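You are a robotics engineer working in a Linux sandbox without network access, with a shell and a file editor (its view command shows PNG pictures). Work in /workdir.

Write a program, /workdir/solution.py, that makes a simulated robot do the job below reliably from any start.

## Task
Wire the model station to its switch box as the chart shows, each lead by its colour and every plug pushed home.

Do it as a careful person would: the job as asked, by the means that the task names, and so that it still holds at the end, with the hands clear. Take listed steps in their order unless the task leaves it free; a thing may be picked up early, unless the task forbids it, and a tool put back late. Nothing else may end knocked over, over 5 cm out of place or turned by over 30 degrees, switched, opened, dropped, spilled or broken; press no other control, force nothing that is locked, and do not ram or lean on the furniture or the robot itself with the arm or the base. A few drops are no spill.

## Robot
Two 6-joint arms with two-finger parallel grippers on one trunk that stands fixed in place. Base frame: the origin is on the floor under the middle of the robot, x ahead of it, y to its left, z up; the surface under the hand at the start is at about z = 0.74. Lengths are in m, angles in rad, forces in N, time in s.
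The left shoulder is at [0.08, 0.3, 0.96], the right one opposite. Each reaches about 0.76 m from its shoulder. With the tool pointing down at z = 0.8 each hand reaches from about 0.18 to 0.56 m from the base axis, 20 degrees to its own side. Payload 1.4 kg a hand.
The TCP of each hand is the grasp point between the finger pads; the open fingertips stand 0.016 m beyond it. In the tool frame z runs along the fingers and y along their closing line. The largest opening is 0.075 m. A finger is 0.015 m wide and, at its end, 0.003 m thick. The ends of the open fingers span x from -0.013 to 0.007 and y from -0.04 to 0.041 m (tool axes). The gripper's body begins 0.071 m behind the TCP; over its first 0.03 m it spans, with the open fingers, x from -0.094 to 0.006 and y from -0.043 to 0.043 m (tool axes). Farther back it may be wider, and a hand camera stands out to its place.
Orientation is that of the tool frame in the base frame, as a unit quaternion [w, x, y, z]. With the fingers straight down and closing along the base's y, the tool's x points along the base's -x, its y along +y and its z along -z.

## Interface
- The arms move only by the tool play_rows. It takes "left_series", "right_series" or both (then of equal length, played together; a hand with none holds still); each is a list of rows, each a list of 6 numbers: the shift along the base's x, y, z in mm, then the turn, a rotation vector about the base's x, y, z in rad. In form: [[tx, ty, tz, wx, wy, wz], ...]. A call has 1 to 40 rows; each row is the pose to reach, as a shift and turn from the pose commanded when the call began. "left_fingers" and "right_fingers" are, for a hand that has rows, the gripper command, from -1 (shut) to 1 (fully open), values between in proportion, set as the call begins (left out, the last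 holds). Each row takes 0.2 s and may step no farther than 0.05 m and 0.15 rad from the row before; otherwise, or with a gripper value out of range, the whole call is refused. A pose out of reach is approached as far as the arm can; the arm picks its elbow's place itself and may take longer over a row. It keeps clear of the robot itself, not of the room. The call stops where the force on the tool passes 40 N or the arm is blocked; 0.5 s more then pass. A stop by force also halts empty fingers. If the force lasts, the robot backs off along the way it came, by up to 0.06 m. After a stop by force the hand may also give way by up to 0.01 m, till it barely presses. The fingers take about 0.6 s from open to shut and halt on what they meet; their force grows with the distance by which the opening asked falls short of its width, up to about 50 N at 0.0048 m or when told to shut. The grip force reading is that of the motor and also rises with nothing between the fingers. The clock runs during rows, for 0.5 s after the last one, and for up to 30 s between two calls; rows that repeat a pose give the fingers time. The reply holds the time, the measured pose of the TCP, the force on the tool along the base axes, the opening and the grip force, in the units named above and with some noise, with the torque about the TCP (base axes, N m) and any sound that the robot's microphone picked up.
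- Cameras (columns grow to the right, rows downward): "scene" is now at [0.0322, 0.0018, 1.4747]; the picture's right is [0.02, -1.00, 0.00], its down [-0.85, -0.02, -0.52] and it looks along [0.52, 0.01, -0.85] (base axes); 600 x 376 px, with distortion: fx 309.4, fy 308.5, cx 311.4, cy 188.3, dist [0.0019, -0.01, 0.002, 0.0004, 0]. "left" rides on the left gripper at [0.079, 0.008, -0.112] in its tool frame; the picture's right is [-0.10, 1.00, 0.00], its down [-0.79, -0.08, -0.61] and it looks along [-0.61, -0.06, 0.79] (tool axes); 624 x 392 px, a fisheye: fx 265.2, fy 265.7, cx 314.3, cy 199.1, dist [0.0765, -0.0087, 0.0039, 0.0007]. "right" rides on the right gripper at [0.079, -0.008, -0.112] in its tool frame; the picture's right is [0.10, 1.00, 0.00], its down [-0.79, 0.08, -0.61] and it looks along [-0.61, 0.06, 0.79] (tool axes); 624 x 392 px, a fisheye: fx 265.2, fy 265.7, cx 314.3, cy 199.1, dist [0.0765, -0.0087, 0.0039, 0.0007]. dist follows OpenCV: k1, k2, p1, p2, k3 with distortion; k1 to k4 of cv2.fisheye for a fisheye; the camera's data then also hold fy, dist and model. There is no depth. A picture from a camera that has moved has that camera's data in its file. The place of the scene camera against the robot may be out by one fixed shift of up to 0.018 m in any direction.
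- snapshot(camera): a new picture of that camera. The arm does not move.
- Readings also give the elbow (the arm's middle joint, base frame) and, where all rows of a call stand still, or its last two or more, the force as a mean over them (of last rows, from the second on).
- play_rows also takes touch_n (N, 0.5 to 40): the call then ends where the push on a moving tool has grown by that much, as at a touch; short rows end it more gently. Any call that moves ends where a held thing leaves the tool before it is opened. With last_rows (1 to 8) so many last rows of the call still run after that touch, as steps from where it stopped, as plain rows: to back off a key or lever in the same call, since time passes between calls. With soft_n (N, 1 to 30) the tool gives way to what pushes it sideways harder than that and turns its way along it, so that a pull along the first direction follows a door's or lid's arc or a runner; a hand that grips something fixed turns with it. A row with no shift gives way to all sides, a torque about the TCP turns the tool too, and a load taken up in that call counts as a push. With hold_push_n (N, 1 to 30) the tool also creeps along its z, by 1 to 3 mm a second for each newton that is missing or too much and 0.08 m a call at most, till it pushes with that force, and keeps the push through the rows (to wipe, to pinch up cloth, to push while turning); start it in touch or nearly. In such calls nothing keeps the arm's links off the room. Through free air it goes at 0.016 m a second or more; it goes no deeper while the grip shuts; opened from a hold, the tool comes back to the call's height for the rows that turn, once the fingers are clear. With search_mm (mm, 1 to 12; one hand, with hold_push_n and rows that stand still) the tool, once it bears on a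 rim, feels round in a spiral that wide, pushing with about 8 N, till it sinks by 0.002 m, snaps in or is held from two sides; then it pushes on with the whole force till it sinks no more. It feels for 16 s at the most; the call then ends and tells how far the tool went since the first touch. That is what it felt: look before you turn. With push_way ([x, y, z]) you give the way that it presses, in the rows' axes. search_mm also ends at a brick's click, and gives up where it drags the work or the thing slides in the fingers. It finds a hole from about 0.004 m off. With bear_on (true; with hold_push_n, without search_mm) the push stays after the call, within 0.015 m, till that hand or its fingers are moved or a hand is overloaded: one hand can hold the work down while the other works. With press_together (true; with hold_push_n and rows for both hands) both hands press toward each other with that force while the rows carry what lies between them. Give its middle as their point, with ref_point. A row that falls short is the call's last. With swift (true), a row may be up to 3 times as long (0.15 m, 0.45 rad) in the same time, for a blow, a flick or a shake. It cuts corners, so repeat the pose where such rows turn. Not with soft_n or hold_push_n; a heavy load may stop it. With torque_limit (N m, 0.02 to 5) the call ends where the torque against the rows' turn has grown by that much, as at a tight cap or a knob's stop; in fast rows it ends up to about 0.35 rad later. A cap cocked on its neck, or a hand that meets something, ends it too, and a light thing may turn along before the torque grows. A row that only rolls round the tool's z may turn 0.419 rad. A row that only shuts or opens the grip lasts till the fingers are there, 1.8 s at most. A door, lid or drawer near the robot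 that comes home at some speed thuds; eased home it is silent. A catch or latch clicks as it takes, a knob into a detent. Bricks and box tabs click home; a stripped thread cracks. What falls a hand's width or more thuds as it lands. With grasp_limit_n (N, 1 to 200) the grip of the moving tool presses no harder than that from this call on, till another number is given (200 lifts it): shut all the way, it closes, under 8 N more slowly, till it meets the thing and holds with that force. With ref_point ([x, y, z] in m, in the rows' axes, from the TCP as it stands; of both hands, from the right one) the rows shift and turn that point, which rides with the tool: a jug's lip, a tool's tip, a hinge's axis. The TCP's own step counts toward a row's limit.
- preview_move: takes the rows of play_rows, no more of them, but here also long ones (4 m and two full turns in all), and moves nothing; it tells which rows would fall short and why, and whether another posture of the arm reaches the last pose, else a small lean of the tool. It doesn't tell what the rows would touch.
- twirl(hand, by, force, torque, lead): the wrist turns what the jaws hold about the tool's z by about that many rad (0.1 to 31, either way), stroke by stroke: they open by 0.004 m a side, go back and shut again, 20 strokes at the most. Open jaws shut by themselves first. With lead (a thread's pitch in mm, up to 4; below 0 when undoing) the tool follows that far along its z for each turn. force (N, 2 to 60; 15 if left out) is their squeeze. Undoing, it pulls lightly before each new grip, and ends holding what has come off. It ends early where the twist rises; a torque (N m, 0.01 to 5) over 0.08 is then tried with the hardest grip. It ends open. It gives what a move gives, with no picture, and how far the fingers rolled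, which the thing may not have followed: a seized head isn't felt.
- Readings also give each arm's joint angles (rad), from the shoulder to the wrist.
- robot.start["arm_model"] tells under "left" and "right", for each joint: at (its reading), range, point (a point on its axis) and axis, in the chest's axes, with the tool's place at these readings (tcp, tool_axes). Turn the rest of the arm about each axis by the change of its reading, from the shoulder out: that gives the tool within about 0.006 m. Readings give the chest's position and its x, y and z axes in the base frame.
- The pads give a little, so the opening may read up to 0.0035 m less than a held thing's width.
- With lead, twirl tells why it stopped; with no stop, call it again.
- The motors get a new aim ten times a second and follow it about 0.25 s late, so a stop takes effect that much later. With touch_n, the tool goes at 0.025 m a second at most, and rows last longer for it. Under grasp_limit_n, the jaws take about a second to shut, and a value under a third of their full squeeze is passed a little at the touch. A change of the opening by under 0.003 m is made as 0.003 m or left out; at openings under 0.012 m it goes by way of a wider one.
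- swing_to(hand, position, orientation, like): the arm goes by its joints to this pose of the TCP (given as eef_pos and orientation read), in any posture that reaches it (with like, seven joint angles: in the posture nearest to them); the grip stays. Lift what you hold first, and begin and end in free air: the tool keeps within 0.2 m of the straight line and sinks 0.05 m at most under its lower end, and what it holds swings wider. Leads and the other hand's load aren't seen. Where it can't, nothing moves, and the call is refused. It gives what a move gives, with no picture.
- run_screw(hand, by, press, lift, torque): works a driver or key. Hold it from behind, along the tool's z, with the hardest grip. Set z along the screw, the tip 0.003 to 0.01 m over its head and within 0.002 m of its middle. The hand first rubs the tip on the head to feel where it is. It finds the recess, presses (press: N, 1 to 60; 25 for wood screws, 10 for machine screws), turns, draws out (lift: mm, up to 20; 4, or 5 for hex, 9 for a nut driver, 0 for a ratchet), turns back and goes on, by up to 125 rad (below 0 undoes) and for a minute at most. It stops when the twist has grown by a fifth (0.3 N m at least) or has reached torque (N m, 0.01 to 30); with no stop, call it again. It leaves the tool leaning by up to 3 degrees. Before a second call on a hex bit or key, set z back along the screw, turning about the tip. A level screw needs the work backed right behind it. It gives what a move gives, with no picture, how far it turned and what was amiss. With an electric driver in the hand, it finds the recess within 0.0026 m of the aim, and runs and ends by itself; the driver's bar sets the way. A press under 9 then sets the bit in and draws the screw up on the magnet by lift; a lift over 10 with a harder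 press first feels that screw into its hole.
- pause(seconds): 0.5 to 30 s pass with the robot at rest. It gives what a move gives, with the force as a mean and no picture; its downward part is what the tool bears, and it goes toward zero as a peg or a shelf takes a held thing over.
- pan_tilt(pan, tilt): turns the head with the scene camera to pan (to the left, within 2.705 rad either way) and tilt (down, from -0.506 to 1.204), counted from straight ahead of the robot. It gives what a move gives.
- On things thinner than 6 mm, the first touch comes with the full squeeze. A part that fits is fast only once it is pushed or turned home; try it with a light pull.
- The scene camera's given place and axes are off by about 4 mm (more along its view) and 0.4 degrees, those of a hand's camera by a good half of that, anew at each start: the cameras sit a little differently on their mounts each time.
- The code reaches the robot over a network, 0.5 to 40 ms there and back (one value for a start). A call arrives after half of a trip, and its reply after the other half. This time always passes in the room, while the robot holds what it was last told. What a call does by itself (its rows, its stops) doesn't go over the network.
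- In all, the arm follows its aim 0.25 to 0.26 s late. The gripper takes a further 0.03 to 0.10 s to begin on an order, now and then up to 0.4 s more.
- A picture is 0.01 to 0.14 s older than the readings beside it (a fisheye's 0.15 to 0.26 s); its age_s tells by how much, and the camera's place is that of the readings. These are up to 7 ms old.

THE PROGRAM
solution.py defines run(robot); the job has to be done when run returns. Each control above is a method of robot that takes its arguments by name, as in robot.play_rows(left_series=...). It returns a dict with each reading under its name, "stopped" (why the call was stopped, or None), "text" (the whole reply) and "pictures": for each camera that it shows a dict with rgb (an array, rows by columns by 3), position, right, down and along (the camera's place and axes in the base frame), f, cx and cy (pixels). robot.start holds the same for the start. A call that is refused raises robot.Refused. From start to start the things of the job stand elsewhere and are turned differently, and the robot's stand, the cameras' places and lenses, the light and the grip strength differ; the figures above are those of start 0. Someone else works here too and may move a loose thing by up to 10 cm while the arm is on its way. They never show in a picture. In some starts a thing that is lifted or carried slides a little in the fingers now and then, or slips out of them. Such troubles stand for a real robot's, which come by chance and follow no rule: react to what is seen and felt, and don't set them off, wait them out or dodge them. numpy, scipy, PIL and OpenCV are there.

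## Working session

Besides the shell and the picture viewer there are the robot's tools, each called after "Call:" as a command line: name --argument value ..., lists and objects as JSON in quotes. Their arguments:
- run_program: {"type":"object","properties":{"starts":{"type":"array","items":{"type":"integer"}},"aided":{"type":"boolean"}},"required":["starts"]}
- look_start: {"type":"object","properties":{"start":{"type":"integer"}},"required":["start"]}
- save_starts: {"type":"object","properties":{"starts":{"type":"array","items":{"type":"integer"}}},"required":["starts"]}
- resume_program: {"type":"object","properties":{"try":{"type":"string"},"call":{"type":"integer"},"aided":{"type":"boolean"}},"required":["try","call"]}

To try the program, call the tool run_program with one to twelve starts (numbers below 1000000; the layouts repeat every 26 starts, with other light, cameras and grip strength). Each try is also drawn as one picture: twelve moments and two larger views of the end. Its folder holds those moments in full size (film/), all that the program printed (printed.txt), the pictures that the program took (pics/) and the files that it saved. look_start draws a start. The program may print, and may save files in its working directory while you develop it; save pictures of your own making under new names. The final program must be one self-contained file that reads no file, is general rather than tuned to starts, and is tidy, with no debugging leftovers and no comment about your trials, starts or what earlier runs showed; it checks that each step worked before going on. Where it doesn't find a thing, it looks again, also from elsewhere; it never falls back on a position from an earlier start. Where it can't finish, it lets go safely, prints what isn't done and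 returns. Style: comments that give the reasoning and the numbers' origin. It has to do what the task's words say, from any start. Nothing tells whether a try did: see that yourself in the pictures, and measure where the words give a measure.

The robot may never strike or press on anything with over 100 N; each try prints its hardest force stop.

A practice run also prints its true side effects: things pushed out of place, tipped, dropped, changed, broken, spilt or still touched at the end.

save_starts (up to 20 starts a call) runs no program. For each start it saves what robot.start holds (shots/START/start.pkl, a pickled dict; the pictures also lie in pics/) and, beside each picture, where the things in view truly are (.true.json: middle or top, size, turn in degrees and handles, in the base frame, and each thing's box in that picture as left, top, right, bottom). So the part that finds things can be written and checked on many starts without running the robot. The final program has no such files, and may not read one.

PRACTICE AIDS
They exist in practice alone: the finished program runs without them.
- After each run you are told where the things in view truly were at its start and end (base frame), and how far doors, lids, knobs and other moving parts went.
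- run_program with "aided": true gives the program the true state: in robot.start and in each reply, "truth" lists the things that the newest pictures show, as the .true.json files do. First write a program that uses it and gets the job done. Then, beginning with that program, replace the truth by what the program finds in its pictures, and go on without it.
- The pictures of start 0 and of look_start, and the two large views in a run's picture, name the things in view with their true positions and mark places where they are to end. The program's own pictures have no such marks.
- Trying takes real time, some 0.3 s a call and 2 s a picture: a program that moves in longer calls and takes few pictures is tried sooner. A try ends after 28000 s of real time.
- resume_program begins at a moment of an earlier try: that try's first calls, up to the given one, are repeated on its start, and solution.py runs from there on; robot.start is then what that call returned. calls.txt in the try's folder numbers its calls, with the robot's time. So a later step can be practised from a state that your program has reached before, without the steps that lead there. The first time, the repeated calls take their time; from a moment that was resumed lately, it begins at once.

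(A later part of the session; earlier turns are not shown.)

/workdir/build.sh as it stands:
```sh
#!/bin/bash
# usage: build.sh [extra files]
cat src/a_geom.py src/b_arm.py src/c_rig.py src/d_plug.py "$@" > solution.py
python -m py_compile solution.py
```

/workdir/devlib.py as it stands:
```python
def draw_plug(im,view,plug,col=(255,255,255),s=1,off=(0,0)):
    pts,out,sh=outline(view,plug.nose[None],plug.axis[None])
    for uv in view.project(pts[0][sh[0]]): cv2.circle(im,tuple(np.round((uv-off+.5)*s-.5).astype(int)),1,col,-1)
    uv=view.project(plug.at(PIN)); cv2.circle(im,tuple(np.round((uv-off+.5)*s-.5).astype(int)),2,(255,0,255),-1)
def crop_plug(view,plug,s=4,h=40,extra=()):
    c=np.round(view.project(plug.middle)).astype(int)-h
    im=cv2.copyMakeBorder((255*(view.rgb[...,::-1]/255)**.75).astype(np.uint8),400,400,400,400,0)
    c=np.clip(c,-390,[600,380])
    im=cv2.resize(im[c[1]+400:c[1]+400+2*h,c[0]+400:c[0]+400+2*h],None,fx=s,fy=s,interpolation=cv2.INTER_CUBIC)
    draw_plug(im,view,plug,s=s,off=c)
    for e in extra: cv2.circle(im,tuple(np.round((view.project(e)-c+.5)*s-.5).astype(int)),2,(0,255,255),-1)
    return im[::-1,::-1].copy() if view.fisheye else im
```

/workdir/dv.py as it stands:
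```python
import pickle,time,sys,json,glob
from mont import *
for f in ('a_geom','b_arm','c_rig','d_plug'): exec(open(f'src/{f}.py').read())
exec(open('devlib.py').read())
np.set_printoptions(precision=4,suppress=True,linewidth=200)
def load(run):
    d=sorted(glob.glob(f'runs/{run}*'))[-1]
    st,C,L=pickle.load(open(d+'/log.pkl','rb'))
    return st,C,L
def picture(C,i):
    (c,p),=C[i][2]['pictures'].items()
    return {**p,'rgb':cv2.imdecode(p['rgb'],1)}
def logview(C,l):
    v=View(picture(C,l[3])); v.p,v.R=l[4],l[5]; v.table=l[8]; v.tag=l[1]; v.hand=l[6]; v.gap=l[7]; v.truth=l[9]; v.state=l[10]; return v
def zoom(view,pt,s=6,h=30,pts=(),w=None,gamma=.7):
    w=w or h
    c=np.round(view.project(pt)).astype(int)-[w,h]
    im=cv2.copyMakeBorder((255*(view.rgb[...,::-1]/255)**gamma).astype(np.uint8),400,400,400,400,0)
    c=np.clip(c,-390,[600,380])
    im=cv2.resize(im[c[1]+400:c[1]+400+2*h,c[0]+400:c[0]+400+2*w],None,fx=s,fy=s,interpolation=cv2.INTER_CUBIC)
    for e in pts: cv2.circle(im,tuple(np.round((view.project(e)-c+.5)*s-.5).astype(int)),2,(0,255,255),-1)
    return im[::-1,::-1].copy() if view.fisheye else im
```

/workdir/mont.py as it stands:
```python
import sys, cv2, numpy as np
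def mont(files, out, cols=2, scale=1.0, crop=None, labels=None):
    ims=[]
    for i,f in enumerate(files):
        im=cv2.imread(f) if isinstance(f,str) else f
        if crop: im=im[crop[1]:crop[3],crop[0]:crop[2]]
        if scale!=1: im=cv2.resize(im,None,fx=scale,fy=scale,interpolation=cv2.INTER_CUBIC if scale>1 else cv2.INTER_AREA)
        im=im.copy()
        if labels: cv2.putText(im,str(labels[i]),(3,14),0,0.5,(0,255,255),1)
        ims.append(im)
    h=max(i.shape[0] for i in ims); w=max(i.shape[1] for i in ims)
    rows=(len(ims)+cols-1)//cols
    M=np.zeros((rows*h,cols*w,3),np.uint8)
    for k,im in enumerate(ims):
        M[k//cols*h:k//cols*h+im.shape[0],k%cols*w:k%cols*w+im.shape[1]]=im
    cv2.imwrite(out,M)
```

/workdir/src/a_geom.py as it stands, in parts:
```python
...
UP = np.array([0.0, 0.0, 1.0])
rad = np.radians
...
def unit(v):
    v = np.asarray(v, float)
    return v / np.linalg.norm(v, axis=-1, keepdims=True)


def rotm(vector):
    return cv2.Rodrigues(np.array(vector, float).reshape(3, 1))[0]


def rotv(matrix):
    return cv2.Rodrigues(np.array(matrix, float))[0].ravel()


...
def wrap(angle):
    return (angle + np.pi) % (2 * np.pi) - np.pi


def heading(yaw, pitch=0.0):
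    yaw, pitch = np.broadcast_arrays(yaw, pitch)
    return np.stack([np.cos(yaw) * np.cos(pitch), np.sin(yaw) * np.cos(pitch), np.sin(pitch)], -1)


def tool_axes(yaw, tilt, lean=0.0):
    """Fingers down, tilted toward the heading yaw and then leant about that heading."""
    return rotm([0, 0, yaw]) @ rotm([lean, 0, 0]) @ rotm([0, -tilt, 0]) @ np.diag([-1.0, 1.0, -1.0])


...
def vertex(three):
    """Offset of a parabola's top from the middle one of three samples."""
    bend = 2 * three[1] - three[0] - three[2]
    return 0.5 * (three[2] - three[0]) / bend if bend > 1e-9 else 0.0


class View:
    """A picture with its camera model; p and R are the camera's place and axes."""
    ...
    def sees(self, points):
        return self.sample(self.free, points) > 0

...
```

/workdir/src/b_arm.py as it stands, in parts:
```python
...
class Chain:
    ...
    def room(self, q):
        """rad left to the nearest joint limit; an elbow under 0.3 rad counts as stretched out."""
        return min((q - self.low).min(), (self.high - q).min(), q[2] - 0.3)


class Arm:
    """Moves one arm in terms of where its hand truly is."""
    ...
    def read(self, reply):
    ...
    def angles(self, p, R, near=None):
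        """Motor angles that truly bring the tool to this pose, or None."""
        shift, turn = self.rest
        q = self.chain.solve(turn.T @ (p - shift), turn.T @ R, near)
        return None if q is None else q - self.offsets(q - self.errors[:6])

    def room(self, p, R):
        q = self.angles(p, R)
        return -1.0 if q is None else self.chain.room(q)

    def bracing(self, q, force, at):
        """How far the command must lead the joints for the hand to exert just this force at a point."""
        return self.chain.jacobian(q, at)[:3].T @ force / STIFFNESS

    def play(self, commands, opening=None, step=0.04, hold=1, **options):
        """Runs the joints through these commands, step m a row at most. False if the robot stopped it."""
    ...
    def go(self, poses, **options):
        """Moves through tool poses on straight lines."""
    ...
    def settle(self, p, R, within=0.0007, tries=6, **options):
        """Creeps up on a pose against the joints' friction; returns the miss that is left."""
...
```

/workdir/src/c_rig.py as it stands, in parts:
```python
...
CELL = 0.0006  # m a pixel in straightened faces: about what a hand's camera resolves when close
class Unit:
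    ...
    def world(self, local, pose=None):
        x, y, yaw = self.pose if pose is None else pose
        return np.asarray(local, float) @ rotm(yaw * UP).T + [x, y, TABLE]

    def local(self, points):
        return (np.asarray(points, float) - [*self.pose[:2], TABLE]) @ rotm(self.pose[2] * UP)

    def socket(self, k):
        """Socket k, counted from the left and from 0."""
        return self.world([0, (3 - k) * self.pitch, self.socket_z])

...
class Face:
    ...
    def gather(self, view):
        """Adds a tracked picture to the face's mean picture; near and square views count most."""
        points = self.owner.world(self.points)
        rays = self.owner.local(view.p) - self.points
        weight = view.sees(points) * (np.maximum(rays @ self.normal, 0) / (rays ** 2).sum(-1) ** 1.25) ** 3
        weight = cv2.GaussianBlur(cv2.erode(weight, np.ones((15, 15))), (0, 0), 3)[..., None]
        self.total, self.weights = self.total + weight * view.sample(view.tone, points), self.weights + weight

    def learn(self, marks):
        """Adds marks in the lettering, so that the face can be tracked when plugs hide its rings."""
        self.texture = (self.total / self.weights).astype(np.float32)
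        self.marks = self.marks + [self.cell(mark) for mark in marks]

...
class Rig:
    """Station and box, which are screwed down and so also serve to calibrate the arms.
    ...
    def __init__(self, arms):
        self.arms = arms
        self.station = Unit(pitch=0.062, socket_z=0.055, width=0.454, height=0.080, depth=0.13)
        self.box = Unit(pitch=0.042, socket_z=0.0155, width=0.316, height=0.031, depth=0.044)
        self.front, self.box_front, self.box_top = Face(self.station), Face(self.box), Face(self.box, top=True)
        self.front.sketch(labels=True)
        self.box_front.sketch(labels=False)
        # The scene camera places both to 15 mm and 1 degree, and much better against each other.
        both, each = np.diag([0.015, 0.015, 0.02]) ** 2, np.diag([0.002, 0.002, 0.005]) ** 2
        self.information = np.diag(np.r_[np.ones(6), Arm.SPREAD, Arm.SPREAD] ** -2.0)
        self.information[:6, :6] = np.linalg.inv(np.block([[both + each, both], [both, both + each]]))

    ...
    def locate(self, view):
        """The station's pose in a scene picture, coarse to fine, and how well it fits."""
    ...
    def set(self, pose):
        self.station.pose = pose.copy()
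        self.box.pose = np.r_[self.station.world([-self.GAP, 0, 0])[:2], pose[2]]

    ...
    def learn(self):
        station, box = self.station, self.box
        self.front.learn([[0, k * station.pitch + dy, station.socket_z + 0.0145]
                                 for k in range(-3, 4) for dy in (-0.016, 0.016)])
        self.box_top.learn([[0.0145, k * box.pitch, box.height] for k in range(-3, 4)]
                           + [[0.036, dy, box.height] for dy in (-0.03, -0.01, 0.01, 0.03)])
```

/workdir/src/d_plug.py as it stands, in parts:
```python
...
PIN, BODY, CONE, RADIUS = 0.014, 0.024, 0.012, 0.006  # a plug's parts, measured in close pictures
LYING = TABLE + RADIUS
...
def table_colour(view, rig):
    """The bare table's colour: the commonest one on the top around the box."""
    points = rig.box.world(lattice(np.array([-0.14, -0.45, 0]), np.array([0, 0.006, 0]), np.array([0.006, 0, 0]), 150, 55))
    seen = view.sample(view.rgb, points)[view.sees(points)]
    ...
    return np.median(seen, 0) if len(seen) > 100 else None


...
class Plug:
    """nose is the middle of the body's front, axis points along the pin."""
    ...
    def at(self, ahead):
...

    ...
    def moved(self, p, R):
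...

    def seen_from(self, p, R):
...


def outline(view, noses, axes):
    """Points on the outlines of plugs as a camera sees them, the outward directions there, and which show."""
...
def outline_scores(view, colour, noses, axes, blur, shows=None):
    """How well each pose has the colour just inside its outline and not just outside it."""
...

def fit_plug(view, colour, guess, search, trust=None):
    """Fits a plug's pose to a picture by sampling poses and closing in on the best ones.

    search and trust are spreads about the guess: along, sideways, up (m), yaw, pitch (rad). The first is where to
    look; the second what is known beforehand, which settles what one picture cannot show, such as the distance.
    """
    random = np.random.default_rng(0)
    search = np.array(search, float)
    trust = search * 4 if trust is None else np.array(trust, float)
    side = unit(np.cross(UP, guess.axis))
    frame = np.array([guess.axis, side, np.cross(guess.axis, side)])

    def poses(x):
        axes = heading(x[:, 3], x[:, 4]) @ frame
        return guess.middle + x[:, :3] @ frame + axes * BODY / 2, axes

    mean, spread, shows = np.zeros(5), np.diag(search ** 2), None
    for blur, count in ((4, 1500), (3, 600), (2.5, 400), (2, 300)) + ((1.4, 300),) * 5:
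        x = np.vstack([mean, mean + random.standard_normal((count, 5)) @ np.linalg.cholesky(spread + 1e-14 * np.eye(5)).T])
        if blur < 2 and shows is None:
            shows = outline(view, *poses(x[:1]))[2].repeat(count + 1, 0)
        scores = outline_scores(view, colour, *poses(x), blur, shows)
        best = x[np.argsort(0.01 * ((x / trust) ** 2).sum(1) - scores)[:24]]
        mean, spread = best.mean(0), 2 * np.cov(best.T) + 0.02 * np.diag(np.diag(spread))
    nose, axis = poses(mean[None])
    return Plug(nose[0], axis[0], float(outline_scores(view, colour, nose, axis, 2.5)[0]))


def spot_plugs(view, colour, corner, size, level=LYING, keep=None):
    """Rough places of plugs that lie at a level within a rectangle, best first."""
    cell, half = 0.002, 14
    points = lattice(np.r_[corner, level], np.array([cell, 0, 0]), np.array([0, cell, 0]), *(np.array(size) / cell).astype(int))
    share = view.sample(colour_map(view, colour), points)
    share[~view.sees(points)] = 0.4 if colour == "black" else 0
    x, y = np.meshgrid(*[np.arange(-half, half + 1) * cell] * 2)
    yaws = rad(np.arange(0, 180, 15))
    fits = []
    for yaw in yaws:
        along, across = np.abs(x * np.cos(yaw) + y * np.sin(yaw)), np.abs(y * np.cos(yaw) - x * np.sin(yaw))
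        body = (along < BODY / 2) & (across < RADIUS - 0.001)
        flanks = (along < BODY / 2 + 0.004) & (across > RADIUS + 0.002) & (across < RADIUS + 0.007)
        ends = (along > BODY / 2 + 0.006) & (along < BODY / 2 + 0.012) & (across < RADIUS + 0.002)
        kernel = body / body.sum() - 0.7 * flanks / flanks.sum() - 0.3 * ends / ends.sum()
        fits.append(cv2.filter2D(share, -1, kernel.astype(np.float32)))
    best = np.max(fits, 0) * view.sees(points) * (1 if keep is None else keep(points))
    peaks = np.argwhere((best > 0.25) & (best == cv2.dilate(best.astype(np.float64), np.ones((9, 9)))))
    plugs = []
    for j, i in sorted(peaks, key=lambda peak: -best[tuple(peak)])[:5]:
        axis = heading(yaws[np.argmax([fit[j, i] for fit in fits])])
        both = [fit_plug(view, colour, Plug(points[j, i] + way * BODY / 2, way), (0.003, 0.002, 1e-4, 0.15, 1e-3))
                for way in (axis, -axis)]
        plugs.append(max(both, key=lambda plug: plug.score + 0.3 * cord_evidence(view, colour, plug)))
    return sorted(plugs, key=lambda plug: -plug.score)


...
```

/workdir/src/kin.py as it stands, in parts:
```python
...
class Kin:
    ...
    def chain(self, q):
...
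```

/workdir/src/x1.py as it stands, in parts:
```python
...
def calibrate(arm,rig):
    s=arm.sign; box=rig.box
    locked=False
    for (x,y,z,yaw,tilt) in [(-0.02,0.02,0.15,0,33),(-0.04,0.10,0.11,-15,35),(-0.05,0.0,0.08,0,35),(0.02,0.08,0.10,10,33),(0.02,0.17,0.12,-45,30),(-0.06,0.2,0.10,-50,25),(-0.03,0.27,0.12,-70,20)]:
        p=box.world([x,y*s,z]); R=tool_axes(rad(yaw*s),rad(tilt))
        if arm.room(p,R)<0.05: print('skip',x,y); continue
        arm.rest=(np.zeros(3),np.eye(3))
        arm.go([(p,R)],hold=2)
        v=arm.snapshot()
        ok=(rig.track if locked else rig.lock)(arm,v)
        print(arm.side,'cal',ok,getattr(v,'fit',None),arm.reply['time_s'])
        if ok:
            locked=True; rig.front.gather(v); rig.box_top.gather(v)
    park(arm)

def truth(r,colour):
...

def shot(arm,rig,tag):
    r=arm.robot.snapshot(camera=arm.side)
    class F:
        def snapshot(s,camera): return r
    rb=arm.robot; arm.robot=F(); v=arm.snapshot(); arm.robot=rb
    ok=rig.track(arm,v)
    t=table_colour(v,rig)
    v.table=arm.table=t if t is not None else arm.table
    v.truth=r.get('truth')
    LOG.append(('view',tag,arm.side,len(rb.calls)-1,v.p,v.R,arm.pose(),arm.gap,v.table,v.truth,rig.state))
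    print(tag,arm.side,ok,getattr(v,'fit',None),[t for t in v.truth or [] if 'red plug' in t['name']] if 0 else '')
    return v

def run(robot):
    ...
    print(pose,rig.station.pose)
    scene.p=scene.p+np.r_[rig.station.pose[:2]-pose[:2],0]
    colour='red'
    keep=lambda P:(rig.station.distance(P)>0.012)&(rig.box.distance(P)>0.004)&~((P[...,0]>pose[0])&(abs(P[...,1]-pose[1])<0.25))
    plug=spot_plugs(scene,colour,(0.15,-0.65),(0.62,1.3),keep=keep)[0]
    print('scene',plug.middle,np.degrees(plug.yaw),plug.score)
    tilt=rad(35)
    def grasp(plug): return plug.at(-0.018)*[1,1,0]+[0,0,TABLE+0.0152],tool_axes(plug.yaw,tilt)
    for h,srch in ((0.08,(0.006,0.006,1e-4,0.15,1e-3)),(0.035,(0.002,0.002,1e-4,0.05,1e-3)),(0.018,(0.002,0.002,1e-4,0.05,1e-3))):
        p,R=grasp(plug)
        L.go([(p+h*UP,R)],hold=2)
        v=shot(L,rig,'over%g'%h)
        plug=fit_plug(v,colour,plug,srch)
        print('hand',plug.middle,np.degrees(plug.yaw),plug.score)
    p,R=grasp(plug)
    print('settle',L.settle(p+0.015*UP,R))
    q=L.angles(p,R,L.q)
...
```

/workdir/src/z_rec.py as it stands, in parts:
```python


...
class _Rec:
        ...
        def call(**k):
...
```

```bash
cd /workdir && python - <<'EOF'
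s=open('src/d_plug.py').read()
s=s.replace('''def fit_plug(view, colour, guess, search, trust=None):
    """Fits a plug's pose to a picture by''','''def fit_plug(views, colour, guess, search, trust=None):
    """Fits a plug's pose to pictures by''')
s=s.replace('''            shows = outline(view, *poses(x[:1]))[2].repeat(count + 1, 0)
        scores = outline_scores(view, colour, *poses(x), blur, shows)
''','''            shows = {view: outline(view, *poses(x[:1]))[2].repeat(count + 1, 0) for view in views}
        scores = sum(outline_scores(view, colour, *poses(x), blur, shows.get(view)) for view in views)
''').replace("np.diag(search ** 2), None","np.diag(search ** 2), {}").replace("if blur < 2 and shows is None:","if blur < 2 and not shows:")
s=s.replace("float(outline_scores(view, colour, nose, axis, 2.5)[0]))","float(outline_scores(views[-1], colour, nose, axis, 2.5)[0]))")
s=s.replace("fit_plug(view, colour, Plug(points","fit_plug([view], colour, Plug(points")
open('src/d_plug.py','w').write(s)
EOF
cat > t20.py <<'EOF'
from dv import *
class Fake:
    def snapshot(s,camera): return s.next
for s in (4,1,9,3):
    st,L=pickle.load(open(f'runs/005_start{s}/log.pkl','rb'))
    rb=Fake(); rb.start=st
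    arms=[Arm(rb,'left'),Arm(rb,'right')]; rig=Rig(arms)
    pose,sc=rig.locate(View(L[0]['pictures']['scene'])); rig.set(pose)
    seen=set()
    for rnd in range(2):
      V=[]
      for k in [8,9,3,4,5,6,7,24,25,19,20,21,22,23,0,1,2,10,11,12,13,14,15,16,17,18,26,27,28,29,30,31,32]:
        if k==0:
            if not rnd: rig.learn()
            continue
        l=L[k]; a=arms[l['hand']=='right']; a.read(l['read']); rb.next=l; a.rest=(np.zeros(3),np.eye(3))
        v=a.snapshot()
        ok=(rig.track if a.side in seen else rig.lock)(a,v)
        if ok:
            seen.add(a.side); V.append(v); (rig.box_top.marks or (rig.front.gather(v),rig.box_top.gather(v)))
            v.table=table_colour(v,rig)
    T=[t for t in json.load(open(f'shots/{s}/pics/000_scene.true.json'))['things'] if 'plug' in t['name']]
    Ld=[t for t in json.load(open(f'shots/{s}/pics/000_scene.true.json'))['things'] if 'lead' in t['name']]
    print(s,rig.station.pose,rig.station.local(rig.box.world([0,0,0])))
    for t in T:
        c=np.array(t['centre']); col=t['name'].split()[0]
        cs=np.array([l for l in Ld if col in l['name']][0]['corners']); e=cs[np.argmin(np.linalg.norm(cs-c,axis=1))]
        g=Plug(c+unit((c-e)*[1,1,0])*.011,(c-e)*[1,1,0])
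        W=[v for v in V if v.table is not None and np.linalg.norm(v.p-c)<0.3 and v.sees(g.at(np.array([0.01,-0.03]))).all()]
        if len(W)<3: continue
        F=[fit_plug([v],col,g,(0.005,0.005,1e-4,0.1,1e-3)) for v in W]
        W=[v for v,f in zip(W,F) if f.score>0.6]
        if len(W)<3: continue
        f=fit_plug(W,col,[f for f in F if f.score>0.6][0],(0.002,0.002,0.002,0.05,1e-3),(1,1,1,1,1))
        print('  ',col,len(W),c,((f.at(-0.011)-c)*1000).round(1),round(f.score,2))
EOF
time python t20.py
```

```text
4 [0.5308 0.001  0.0054] [-0.1052  0.0001  0.    ]
   red 11 [0.344 0.166 0.746] [ 6.   1.4 -1.5] 0.92
   red 11 [0.381 0.15  0.746] [ 5.9  1.8 -1.5] 0.92
   yellow 6 [0.338 0.255 0.746] [ 3.8  1.9 -1. ] 0.95
   yellow 4 [0.373 0.272 0.746] [ 2.4  1.2 -0.1] 0.96
   green 3 [0.475 0.259 0.746] [ 3.1  1.2 -0.1] 0.92
   orange 6 [ 0.309 -0.235  0.746] [ 7.3 -1.  -1.8] 0.81
   orange 5 [ 0.349 -0.235  0.746] [ 5.9 -1.1 -0.4] 0.84
1 [ 0.5161 -0.0052 -0.0129] [-0.1052  0.0001  0.    ]
   red 4 [0.289 0.244 0.746] [-6.5 -0.2 -2.2] 0.8
   red 3 [0.323 0.265 0.746] [-8.3 -3.8  1.1] 0.93
   yellow 5 [0.411 0.218 0.746] [-6.9 -3.  -1.2] 0.82
   yellow 3 [0.45  0.226 0.746] [-7.8 -3.1  0. ] 0.88
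9 [ 0.4773 -0.0056 -0.0126] [-0.1052  0.      0.    ]
   yellow 3 [0.268 0.255 0.746] [ 6.  -1.7 -1. ] 0.84
   green 5 [0.408 0.245 0.746] [ 4.8 -3.7 -1. ] 0.95
   green 4 [0.447 0.236 0.746] [ 4.7 -3.9 -1.1] 0.93
   orange 4 [ 0.265 -0.205  0.746] [ 0.7 -3.8 -2. ] 0.82
   orange 5 [ 0.305 -0.21   0.746] [-1.1 -4.  -0.8] 0.86
3 [ 0.4725 -0.0373  0.0335] [-0.1052  0.0002  0.    ]
   red 12 [0.29  0.125 0.746] [-8.6  7.7 -2.3] 0.9
   red 14 [0.326 0.141 0.746] [-8.5  8.9 -2.3] 0.91
   yellow 3 [0.331 0.284 0.746] [-15.9   7.    0.5] 0.93
   yellow 4 [0.366 0.301 0.746] [-14.9  10.   -1.3] 0.92
   green 9 [0.414 0.175 0.746] [-10.7  11.4  -1.7] 0.88
   green 6 [0.453 0.179 0.746] [-10.3  13.1  -1.4] 0.96
   orange 3 [ 0.271 -0.275  0.746] [ 5.7  5.3 -2.4] 0.81
real	0m51.824s
user	0m50.781s
sys	0m0.605s
```

```bash
cd /workdir && cat > t21.py <<'EOF'
from dv import *
class Fake:
    def snapshot(s,camera): return s.next
ims=[]
for s in (4,3):
    st,L=pickle.load(open(f'runs/005_start{s}/log.pkl','rb'))
    rb=Fake(); rb.start=st
    arms=[Arm(rb,'left'),Arm(rb,'right')]; rig=Rig(arms)
    pose,sc=rig.locate(View(L[0]['pictures']['scene'])); rig.set(pose)
    seen=set(); V=[]
    for k in [8,9,3,4,5,6,7,24,25,19,20,21,22,23,1,2,10,11,12,13,14,15,16,17,18,26,27,28,29,30,31,32]:
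        l=L[k]; a=arms[l['hand']=='right']; a.read(l['read']); rb.next=l; a.rest=(np.zeros(3),np.eye(3))
        v=a.snapshot()
        ok=(rig.track if a.side in seen else rig.lock)(a,v)
        if ok: seen.add(a.side); V.append(v); [f.gather(v) for f in (rig.front,rig.box_top,rig.box_front)]
    for f in (rig.front,rig.box_front,rig.box_top):
        T=f.total/f.weights
        n=T.shape[1]//2
        if f is rig.box_top:
            prof=T[:,n-200:n+200].mean(1); zz=f.points[:,0,0]
        else:
            prof=T[:,n+15:n+25].mean(1); zz=f.points[:,0,2]
        g=np.abs(np.gradient(prof,axis=0)).sum(1)
        print(s,[(round(1000*(zz[i]-CELL*vertex(g[i-1:i+2])),2),round(g[i],1)) for i in range(1,len(g)-1) if g[i]>g[i-1] and g[i]>=g[i+1] and g[i]>2.5])
        im=np.dstack([T[...,1],T.mean(-1),T[...,0]]).astype(np.uint8)
        im[50,::4]=(0,0,255); im[-50,::4]=(0,0,255)
        if s==4: ims.append(cv2.resize(im[30:-30,20:340],None,fx=3,fy=3,interpolation=cv2.INTER_NEAREST))
cv2.imwrite('v/a.png',np.vstack(ims))
EOF
python t21.py | sed 's/np.float64//g'
```

```text
4 [((107.63), (7.1)), ((105.53), (2.6)), ((100.73), (9.1)), ((98.42), (5.8)), ((96.98), (4.1)), ((95.2), (3.1)), ((93.17), (3.9)), ((91.11), (4.8)), ((87.55), (2.6)), ((82.66), (9.2)), ((80.16), (52.5)), ((77.47), (37.4)), ((75.19), (17.8)), ((70.53), (18.8)), ((68.08), (33.0)), ((39.58), (52.7)), ((-1.96), (24.6)), ((-9.99), (3.0)), ((-15.31), (3.3)), ((-22.37), (4.2))]
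4 [((59.78), (3.7)), ((57.32), (6.4)), ((55.33), (14.2)), ((50.98), (11.8)), ((45.21), (3.8)), ((43.14), (3.1)), ((38.31), (11.9)), ((34.27), (3.5)), ((30.79), (11.4)), ((0.9), (5.9)), ((-2.14), (4.0)), ((-7.33), (2.5))]
4 [((69.94), (3.6)), ((44.5), (17.8)), ((42.36), (6.5)), ((40.55), (3.5)), ((32.79), (12.0)), ((27.16), (13.9)), ((23.59), (5.7)), ((18.6), (5.2)), ((14.73), (3.8)), ((11.63), (3.4)), ((7.51), (5.0)), ((4.18), (15.4)), ((0.06), (15.9)), ((-4.44), (5.9)), ((-13.54), (4.0))]
3 [((106.93), (3.1)), ((103.82), (5.5)), ((101.68), (9.8)), ((98.74), (4.8)), ((96.72), (3.7)), ((95.29), (2.6)), ((93.19), (6.0)), ((88.88), (3.7)), ((82.89), (10.3)), ((80.38), (56.8)), ((77.46), (36.8)), ((75.16), (19.2)), ((70.76), (16.9)), ((68.25), (36.8)), ((39.34), (51.3)), ((-1.72), (26.7)), ((-19.99), (3.2)), ((-23.07), (3.2))]
3 [((57.92), (3.9)), ((51.36), (6.7)), ((44.25), (10.2)), ((41.27), (9.0)), ((34.24), (3.4)), ((30.65), (9.6)), ((7.95), (2.7)), ((1.18), (4.1)), ((-1.62), (3.2)), ((-6.38), (2.6))]
3 [((49.62), (8.4)), ((44.62), (44.3)), ((42.29), (9.8)), ((40.52), (4.0)), ((32.68), (13.4)), ((26.89), (15.4)), ((23.46), (6.6)), ((18.38), (5.7)), ((14.79), (3.5)), ((11.56), (3.7)), ((7.46), (6.1)), ((4.23), (17.1)), ((0.06), (15.0)), ((-9.33), (4.1))]
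```

View /workdir/v/a.png

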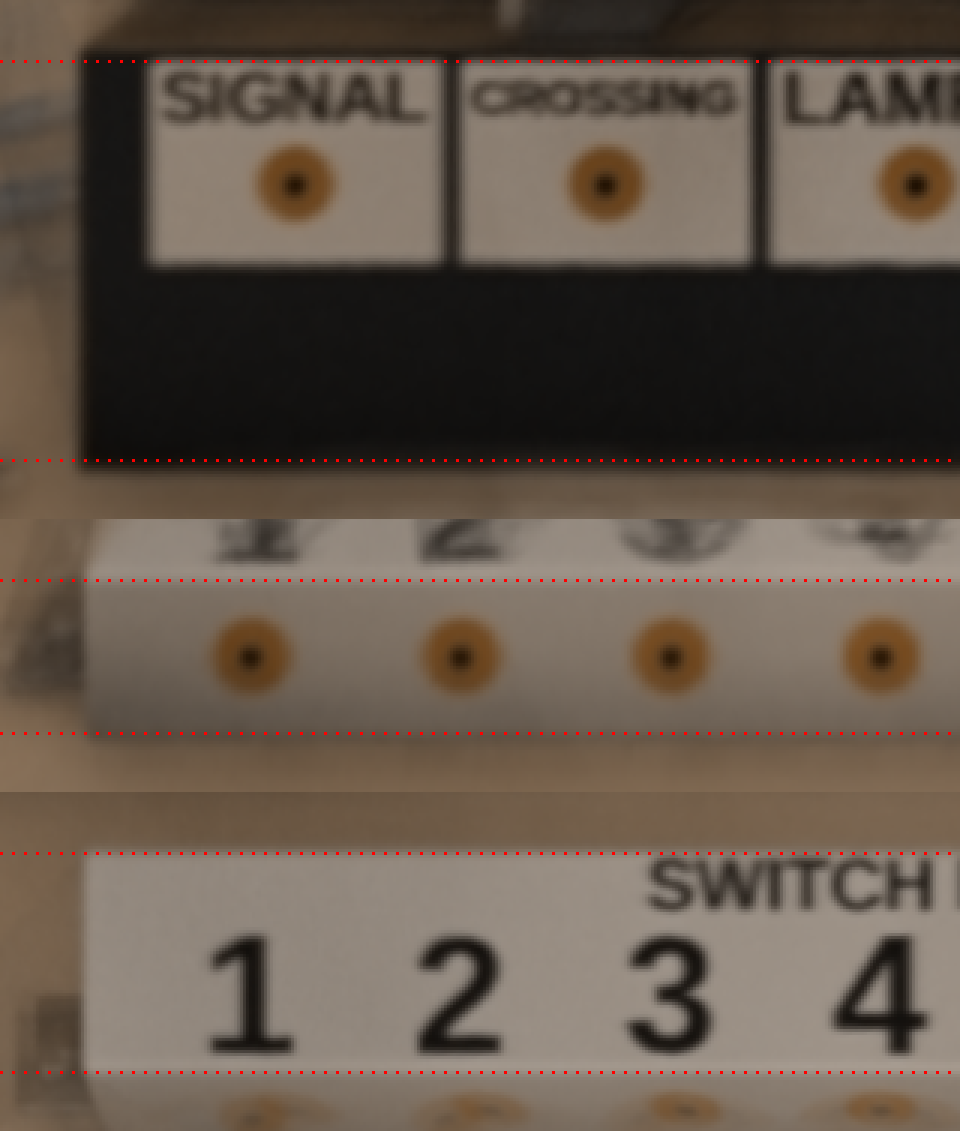

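```bash
cd /workdir && sed -i 's/socket_z=0.055, width=0.454, height=0.080/socket_z=0.056, width=0.454, height=0.083/; s/socket_z=0.0155, width=0.316, height=0.031, depth=0.044/socket_z=0.0166, width=0.316, height=0.032, depth=0.0445/' src/c_rig.py && cat > t22.py <<'EOF'
from dv import *
st,C,L=load('010')
class F: start=st
a=Arm(F,'left')
M=[l for l in L if l[0]=='move' and l[1]=='left']
for m in M[-14:-2]:
    pc,Rc=a.chain.pose(m[2]); p,R=a.chain.pose(m[3])
    print(m[4]['time_s'],(m[2]-m[3]).round(3),((pc-p)*1000).round(0),round(np.linalg.norm(pc-p),3),round(np.linalg.norm(rotv(Rc@R.T)),3),m[4]['left_force'],m[4]['left_ft_torque'])
i=[i for i,c in enumerate(C) if c[2].get('stopped')][1]
print(C[i][2]['text'][-400:]); print(C[i][1])
EOF
python t22.py | cut -c1-700
```

```text
71.3 [ 0.003  0.007 -0.009  0.006  0.009  0.002] [ 1. -0. -1.] 0.001 0.008 [-1.1, 0.2, 0.4] [-0.04, 0.01, -0.02]
72.5 [ 0.001  0.009 -0.009  0.005  0.002  0.004] [ 1. -1. -1.] 0.002 0.005 [-0.8, 0.8, 1.0] [0.06, 0.03, 0.03]
74.0 [-0.003  0.01  -0.015  0.008 -0.003 -0.   ] [ 3. -1. -0.] 0.003 0.004 [-2.0, 0.2, -0.2] [0.0, -0.01, 0.01]
75.4 [-0.004  0.007 -0.013 -0.031  0.012 -0.002] [11. -3.  3.] 0.012 0.038 [-3.5, 1.4, 0.3] [-0.05, -0.07, -0.02]
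77.1 [-0.011  0.004 -0.024 -0.075  0.027 -0.003] [27. -6. 10.] 0.029 0.099 [-5.7, 1.8, 0.7] [0.01, -0.06, 0.04]
78.9 [-0.014 -0.    -0.041 -0.141  0.061  0.003] [ 49. -11.  23.] 0.056 0.196 [-8.9, 0.7, 0.7] [0.01, 0.0, 0.03]
80.9 [-0.024 -0.005 -0.063 -0.229  0.097  0.001] [ 78. -16.  42.] 0.09 0.317 [-12.5, 1.3, 1.7] [0.0, 0.32, -0.02]
83.0 [-0.035 -0.009 -0.085 -0.317  0.129  0.   ] [104. -19.  64.] 0.124 0.438 [-17.3, 0.7, 2.5] [-0.06, 0.04, 0.03]
85.0 [-0.042 -0.018 -0.102 -0.4    0.161  0.001] [127. -22.  88.] 0.155 0.554 [-22.4, 1.5, 3.1] [0.0, 0.31, -0.06]
87.0 [-0.05  -0.026 -0.121 -0.481  0.191 -0.002] [146. -22. 113.] 0.187 0.666 [-24.5, 1.1, 2.8] [-0.1, 0.18, -0.01]
88.5 [-0.058 -0.03  -0.139 -0.655  0.263  0.003] [185. -26. 145.] 0.237 0.878 [-2.6, 0.8, 0.6] [-0.09, -0.04, 0.05]
90.3 [-0.011 -0.01  -0.017 -0.018  0.003  0.002] [13. -3.  8.] 0.016 0.047 [-9.0, 2.4, 4.3] [-0.08, -0.12, 0.03]
8, 0.0, 1.651, 0.717, 1.196, -0.693]
right_elbow: [0.1678, -0.2279, 1.1998]
left joints allow a turn about the tool's z of: [1.047, -1.571]
chest position: [0.0003, 0.0002, 0.9599]
chest axes: [[1.0, -0.0001, 0.0], [0.0001, 1.0, -0.0001], [0.0, 0.0001, 1.0]]
head pan, tilt: [-0.021, 1.004]
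stops so far: 2
stopped in row 5 (left hand): the arm was blocked; the commanded pose is now the measured one
{'left_series': [[3.89685, 0.09955, 5.47911, -0.0075, -0.02115, 0.00732], [7.69604, 0.26169, 11.0244, -0.01508, -0.04226, 0.01471], [11.39605, 0.48648, 16.63313, -0.02273, -0.06331, 0.02217], [14.99545, 0.77398, 22.30256, -0.03045, -0.08432, 0.0297], [18.49286, 1.12415, 28.02991, -0.03825, -0.10529, 0.03731], [18.49286, 1.12415, 28.02991, -0.03825, -0.10529, 0.03731], [18.49286, 1.12415, 28.02991, -0.03825, -0.10529, 0.03731]]}
```

```bash
cd /workdir && python - <<'EOF'
s=open('src/x1.py').read()
a=s.index("    for h,srch in")
s=s[:a]+'''    views=[]
    for h,srch in ((0.08,(0.006,0.006,1e-4,0.15,1e-3)),(0.02,(0.002,0.002,1e-3,0.05,1e-3))):
        p,R=grasp(plug)
        L.go([(p+h*UP,R)],hold=2)
        views.append(shot(L,rig,'over%g'%h))
        plug=fit_plug(views,colour,plug,srch)
        print('hand',plug.middle,np.degrees(plug.yaw),plug.score)
    p,R=grasp(plug); p[2]+=plug.nose[2]-LYING
    print('settle',L.settle(p+0.015*UP,R))
    q=L.angles(p,R,L.q)
    L.play([q,q+L.bracing(q,-3*UP,p)],step=0.008,hold=2)
    print('down',(L.pose()[0]-p)*1000,L.force)
    v=shot(L,rig,'down')
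    L.play([L.command],opening=0,hold=4)
    print('shut',L.gap,(L.pose()[0]-p)*1000)
    v=shot(L,rig,'shut')
    held=plug.seen_from(*L.pose()); print('held',held.nose,held.axis)
    held=Plug(held.nose*[1,0,1],held.axis*[1,0,1])
    L.go([(p+0.05*UP,R)],hold=2)
    v=shot(L,rig,'lifted'); print(truth({'truth':v.truth},colour))
    sock=rig.box.socket(0); ax=heading(rig.box.pose[2])
    def aim(back,dy=0,dz=0):
        R=tool_axes(rig.box.pose[2],tilt); a=R@held.axis
        R=rotm(np.cross(a,ax))@R
        return rig.box.socket(0)-ax*back-R@held.nose+[0,dy,dz],R
    def rel(g): return ((rig.box.local(g.at(PIN))-rig.box.local(rig.box.socket(0)))*1000).round(1),np.degrees([wrap(g.yaw-rig.box.pose[2]),g.axis[2]]).round(1)
    p,R=aim(PIN+0.02)
    L.go([(p+0.04*UP,R),(p,R)],hold=2)
    pw=sock+[-0.025,-0.2,0.04]; Rw=tool_axes(rad(80),rad(25)); print('watch room',Rr.room(pw,Rw))
    print(Rr.go([(pw+[0,-0.12,0.1],Rw),(pw,Rw)],opening=0.075,hold=2))
    def both(tag):
        v=shot(L,rig,tag); w=shot(Rr,rig,tag+' side')
        g0=held.moved(*L.pose())
        g=fit_plug([w,v],colour,g0,(0.002,0.001,0.001,0.02,0.03),(0.006,0.002,0.003,0.01,0.05))
        print(tag,'prior',rel(g0),'fit',rel(g),g.score,truth({'truth':w.truth},colour)[-1:])
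        return g
    for back in (0.01,0.004):
        p,R=aim(PIN+back); print('settle',L.settle(p,R))
        held=both('before%g'%back).seen_from(*L.pose()); print('held',held.nose,held.axis)
    def push(d,F,dy,dz):
        p,R=aim(PIN-d,dy,dz)
        q=L.angles(p,R,L.q)
        L.play([q+L.bracing(q,F*ax,p+R@held.nose)],step=0.008,hold=2)
        print('  push',d,F,rel(held.moved(*L.pose())),L.force,L.reply['stopped'],[l for l in L.reply['text'].split('\\n') if not l.startswith(('left','right','chest','head','time','stops'))])
    for dy,dz in ((0,0),(0.001,0),(0.002,0),(0.003,0),(0,0.001),(0,0.002),(0,-0.001),(0,-0.002),(0,0)):
        p,R=aim(PIN+0.003,dy,dz); print('TRY',dy,dz,'settle',L.settle(p,R),rel(held.moved(*L.pose())))
        push(0.001,0.5,dy,dz); push(0.003,2,dy,dz)
        both('try')
    for d,F in ((0.005,4),(0.008,7),(0.011,10),(0.014,13),(0.014,16),(0.014,19),(0.014,22),(0.014,0)):
        push(d,F,0,0); both('push%g'%F)
    L.play([L.command],opening=0.025,hold=3)
    p,R=L.pose(); L.go([(p+[-0.01,0,0.05],R)],hold=2)
    v=shot(L,rig,'after'); shot(Rr,rig,'after')
'''
s=s.replace("    print(tag,arm.side,ok,getattr(v,'fit',None),[t for t in v.truth or [] if 'red plug' in t['name']] if 0 else '')\n","    if not ok: print(tag,arm.side,ok,getattr(v,'fit',None))\n")
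s=s.replace("        print(arm.side,'cal',ok,","        if not ok: print(arm.side,'cal',ok,")
open('src/x1.py','w').write(s)
EOF
./build.sh src/x1.py src/z_rec.py
```

```text
(no output)
```

Call:
run_program --starts '[4]' --aided true

```text
start 4: the program ran to its end; ended at 149 s after 152 calls; force stops 0; side effects: none; picture: runs/011_start4/film.png
truly, at the start (base frame, m): red lead middle [0.398, 0.241, 0.743]; red plug middle [0.344, 0.166, 0.746], turned 150.0 degrees; red plug middle [0.381, 0.15, 0.746], turned -15.0 degrees; yellow lead middle [0.319, 0.346, 0.743]; yellow plug middle [0.338, 0.255, 0.746], turned 29.0 degrees; yellow plug middle [0.373, 0.272, 0.746], turned -162.0 degrees; green lead middle [0.48, 0.351, 0.743]; green plug middle [0.475, 0.259, 0.746], turned -177.0 degrees; green plug middle [0.515, 0.266, 0.746], turned -176.0 degrees; blue lead middle [0.578, 0.381, 0.743]; blue plug middle [0.589, 0.289, 0.746], turned 23.0 degrees; blue plug middle [0.626, 0.302, 0.746], turned 47.0 degrees; orange lead middle [0.329, -0.325, 0.743]; orange plug middle [0.309, -0.235, 0.746], turned 7.0 degrees; orange plug middle [0.349, -0.235, 0.746], turned 7.0 degrees; black lead middle [0.435, -0.339, 0.743]
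truly, at the end (base frame, m): red lead middle [0.367, 0.203, 0.746]; red plug middle [0.327, 0.156, 0.746], turned 178.0 degrees; red plug middle [0.409, 0.126, 0.758], turned 89.0 degrees; yellow lead middle [0.319, 0.346, 0.743]; yellow plug middle [0.338, 0.255, 0.746], turned -170.0 degrees; yellow plug middle [0.373, 0.272, 0.746], turned -163.0 degrees; green lead middle [0.48, 0.351, 0.743]; green plug middle [0.475, 0.259, 0.746], turned -177.0 degrees; green plug middle [0.515, 0.266, 0.746], turned -176.0 degrees; blue lead middle [0.578, 0.381, 0.743]; blue plug middle [0.589, 0.289, 0.746], turned 23.0 degrees; blue plug middle [0.626, 0.302, 0.746], turned 47.0 degrees; orange lead middle [0.329, -0.325, 0.743]; orange plug middle [0.309, -0.235, 0.746], turned 7.0 degrees; orange plug middle [0.349, -0.235, 0.746], turned 7.0 degrees; black lead middle [0.435, -0.339, 0.743]
```

```bash
cd /workdir && d=$(ls -d runs/* | tail -1); sed 's/array//g' $d/dev.txt | cut -c1-220
```

```text
[([0.344, 0.166, 0.746], 150.0, 90), ([0.381, 0.15, 0.746], -15.0, 90)]
[ 0.542   0.0024 -0.01  ] [0.5302 0.0046 0.0083]
scene [0.387  0.1588 0.746 ] -112.87274759221717 0.7020002768437068
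hand [0.3895 0.1558 0.746 ] -113.05814386134435 0.949157413840294
hand [0.3886 0.1543 0.7442] -113.10495623327127 0.8445246057850975
settle 0.0004194775401466662
down [-0.6602  0.9995  0.1615] [-1.7  0.2  3. ]
shut 0.0108 [ 1.4659 -0.3761  0.6129]
held [-0.0098 -0.002   0.0189] [-0.8238  0.0004  0.5669]
[([0.343, 0.166, 0.746], 157.0, 90), ([0.38, 0.15, 0.791], -22.0, 90)]
watch room 1.0912024471579025
True
settle 0.0006069567131876468
before0.01 prior (([-10.2,   0.2,   0.8]), ([ 0. , -0.1])) fit (([-7.9,  0.6, -1.5]), ([ 0. , -0.7])) 0.648051034945708 [([0.387, 0.125, 0.758], 88.0, 90)]
held [-0.0105  0.0004  0.0219] [-0.8178  0.0002  0.5755]
settle 0.0005944238466652627
before0.004 prior (([-4.5, -0.2,  0.5]), ([0.1, 0.1])) fit (([-5.2, -1.1,  0.6]), ([0.1, 0.2])) 0.6288406209303783 [([0.39, 0.125, 0.759], 96.0, 91)]
held [-0.0099 -0.0004  0.0215] [-0.8194  0.0001  0.5733]
TRY 0 0 settle 0.00040475013142939195 (([-2.9, -0.3, -0.3]), ([-0., -0.]))
  push 0.001 0.5 (([ 0.8, -0.3,  0.8]), ([-0.1,  0.2])) [-0.8  1.3  0.5] None []
  push 0.003 2 (([1.9, 0.9, 0.7]), ([0.1, 0.1])) [-2.9  1.4 -0.7] None []
try prior (([ 1.2, -0.4,  0.5]), ([-0.1,  0. ])) fit (([ 0.8, -0.6,  0.3]), ([-0.2, -0. ])) 0.6583515174113788 [([0.396, 0.126, 0.759], 93.0, 90)]
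TRY 0.001 0 settle 0.0008726121888547805 (([-3.7,  0.8, -0.4]), ([-0.,  0.]))
  push 0.001 0.5 (([0.5, 0.6, 0.7]), ([-0.1,  0. ])) [-1.5  0.4 -0.3] None []
  push 0.003 2 (([1.6, 0.4, 0.3]), ([-0. , -0.1])) [-2.8  0.5 -0.2] None []
try prior (([1.6, 0.6, 0.2]), ([-0. , -0.1])) fit (([1. , 0.2, 0.2]), ([ 0. , -0.1])) 0.6516613559081004 [([0.396, 0.127, 0.759], 92.0, 90)]
TRY 0.002 0 settle 0.00047386782651909323 (([-3.3,  2.2, -0.3]), ([-0.1, -0.1]))
  push 0.001 0.5 (([-0.2,  2.2,  1.2]), ([-0.1,  0.3])) [-2.   0.9  0.1] None []
  push 0.003 2 (([0.5, 2.1, 0.1]), ([-0.1,  0. ])) [-4.   0.6  0. ] None []
try prior (([0.6, 2.1, 0.1]), ([-0.2,  0. ])) fit (([0. , 1.4, 0.5]), ([-0.2,  0.5])) 0.6493267882328767 [([0.395, 0.128, 0.759], 94.0, 90)]
TRY 0.003 0 settle 0.0005392210124923075 (([-2.5,  3. , -0.2]), ([-0.,  0.]))
  push 0.001 0.5 (([-0.1,  2.8,  0.6]), ([-0. , -0.1])) [-2.5  0.9 -0.2] None []
  push 0.003 2 (([ 0.5,  3.5, -1.1]), ([-0.1, -0.4])) [-5.4  1.   0.8] None []
try prior (([ 0.5,  3.4, -0.8]), ([-0.1, -0.4])) fit (([-0.3,  2.6, -0.5]), ([-0.3,  0.5])) 0.6461358315669574 [([0.395, 0.129, 0.758], 91.0, 90)]
TRY 0 0.001 settle 0.00040234654588701526 (([-3.3, -0.4,  1.1]), ([-0.3,  0. ]))
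  push 0.001 0.5 (([-0.1, -0.3,  2. ]), ([ 0.1, -0.2])) [-1.5  1.3  0.2] None []
  push 0.003 2 (([ 1.5, -0.2,  0.7]), ([ 0.1, -0.2])) [-2.5  1.  -0.2] None []
try prior (([ 1.7, -0.1,  0.6]), ([ 0.1, -0.2])) fit (([ 0.8, -0.5,  0.5]), ([0.1, 0.1])) 0.6640544368670537 [([0.396, 0.126, 0.759], 92.0, 90)]
TRY 0 0.002 settle 0.0010460610463570769 (([-3.6,  0.2,  1.1]), ([-0.2, -0.1]))
  push 0.001 0.5 (([ 0. , -0.2,  2.9]), ([-0. ,  0.2])) [-2.3  1.5  0.5] None []
  push 0.003 2 (([0.6, 0. , 2.7]), ([-0.2, -0.2])) [-2.5 -0.3  1. ] None []
try prior (([ 0.4, -0. ,  2.5]), ([-0.2, -0.2])) fit (([-0.3, -0.6,  2.3]), ([-0.1,  0.1])) 0.6749625421487369 [([0.395, 0.126, 0.761], 92.0, 90)]
TRY 0 -0.001 settle 0.0005947097796588144 (([-3.2, -0.1, -1.5]), ([-0. ,  0.1]))
  push 0.001 0.5 (([ 0.9, -0. , -0.3]), ([0.1, 0.2])) [-4.6  3.1  1.4] None []
  push 0.003 2 (([ 2.8,  0.1, -0.4]), ([0.2, 0.1])) [-1.6  1.2 -1.1] None []
try prior (([ 3.1,  0.2, -0.3]), ([0.3, 0.1])) fit (([ 2.2, -0.3, -0.3]), ([0.2, 0.5])) 0.6598017011697477 [([0.398, 0.126, 0.758], 96.0, 91)]
TRY 0 -0.002 settle 0.000628914947903833 (([-2.6,  0.2, -2.4]), ([0.1, 0.1]))
  push 0.001 0.5 (([ 1.2, -0.3, -0.9]), ([0.2, 0.3])) [-2.1  0.7  1. ] None []
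  push 0.003 2 (([ 4. ,  0.2, -0.5]), ([0.1, 0.5])) [-2.8  0.4  0. ] None []
try prior (([ 3.9,  0.1, -0.2]), ([0.1, 0.5])) fit (([ 3.4, -0.3, -0.9]), ([0.2, 0.5])) 0.6465387887679614 [([0.398, 0.126, 0.757], 99.0, 91)]
TRY 0 0 settle 0.0005646840577486179 (([-2.4, -0.1,  0.2]), ([-0.1,  0.2]))
  push 0.001 0.5 (([ 1.2, -0.3,  0.7]), ([-0.2,  0.2])) [-1.9  0.3  0.2] None []
  push 0.003 2 (([3.3, 0.1, 0.2]), ([-0.,  0.])) [-2.6  0.7  0.2] None []
try prior (([ 3.3,  0.4, -0. ]), ([0., 0.])) fit (([ 2.3, -0.2, -0.2]), ([ 0.1, -0. ])) 0.647753135745342 [([0.398, 0.126, 0.758], 92.0, 90)]
  push 0.005 4 (([4.4, 0.3, 0.4]), ([ 0.1, -0.2])) [-3.8  1.7 -1.4] None []
push4 prior (([4.2, 0.1, 0.3]), ([ 0. , -0.3])) fit (([ 3.3, -0.3, -0.1]), ([ 0. , -0.1])) 0.648186614880195 [([0.398, 0.126, 0.758], 89.0, 90)]
  push 0.008 7 (([9.2, 0.4, 0.5]), ([0.2, 0.3])) [-5.4  0.3 -1.1] None []
push7 prior (([8.6, 0.2, 0. ]), ([0.1, 0.3])) fit (([ 7.2, -0.4, -0.4]), ([0.2, 0.2])) 0.6717783274558875 [([0.403, 0.126, 0.758], 92.0, 90)]
  push 0.011 10 (([11. ,  0.3,  0. ]), ([-0. ,  0.1])) [-11.2   1.2   0.1] None []
push10 prior (([10.1, -0. , -0.5]), ([-0.1,  0.1])) fit (([ 8.3, -0.5, -0.4]), ([-0.2,  0.1])) 0.6613536894321442 [([0.404, 0.126, 0.758], 90.0, 90)]
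  push 0.014 13 (([13.3, -0.2,  0.4]), ([0.1, 0.2])) [-13.    0.8  -3.3] None []
push13 prior (([12.6, -0.2,  0.1]), ([-0. ,  0.1])) fit (([11.4, -0.5, -0.9]), ([-0.1, -0.7])) 0.6459970206022263 [([0.406, 0.126, 0.758], 88.0, 90)]
  push 0.014 16 (([15.9,  0. ,  0.6]), ([0.1, 0.5])) [-14.4   0.1  -1.5] None ['heard: snap']
push16 prior (([15.5,  0.2, -0. ]), ([0. , 0.4])) fit (([13.3, -0.5, -1.1]), ([ 0.1, -0.8])) 0.6481449076762567 [([0.409, 0.126, 0.758], 91.0, 90)]
  push 0.014 19 (([16.4,  0.1,  0.4]), ([0.2, 0.5])) [-18.1   0.5  -1.1] None []
push19 prior (([15.5, -0.1, -0. ]), ([0.1, 0.4])) fit (([13.2, -0.6, -0.7]), ([ 0.1, -0.1])) 0.6521005091758875 [([0.409, 0.126, 0.758], 91.0, 90)]
  push 0.014 22 (([16.4,  0. ,  0.2]), ([0.1, 0.5])) [-20.9   1.7  -1.6] None []
push22 prior (([15.8,  0.2, -0.2]), ([0. , 0.4])) fit (([12.9, -1. , -1.6]), ([-0.1, -1.6])) 0.6670013138881097 [([0.409, 0.126, 0.758], 90.0, 90)]
  push 0.014 0 (([ 9.6, -0.8, -3.1]), ([-0.6, -0.9])) [-0.3 -0.1  0. ] None []
push0 left False None
push0 prior (([ 9.6, -0.8, -3.1]), ([-0.6, -0.9])) fit (([ 4.8, -1.6, -4.8]), ([-1. , -4.7])) 0.6472197486804082 [([0.409, 0.126, 0.758], 89.0, 90)]
after left False None
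```

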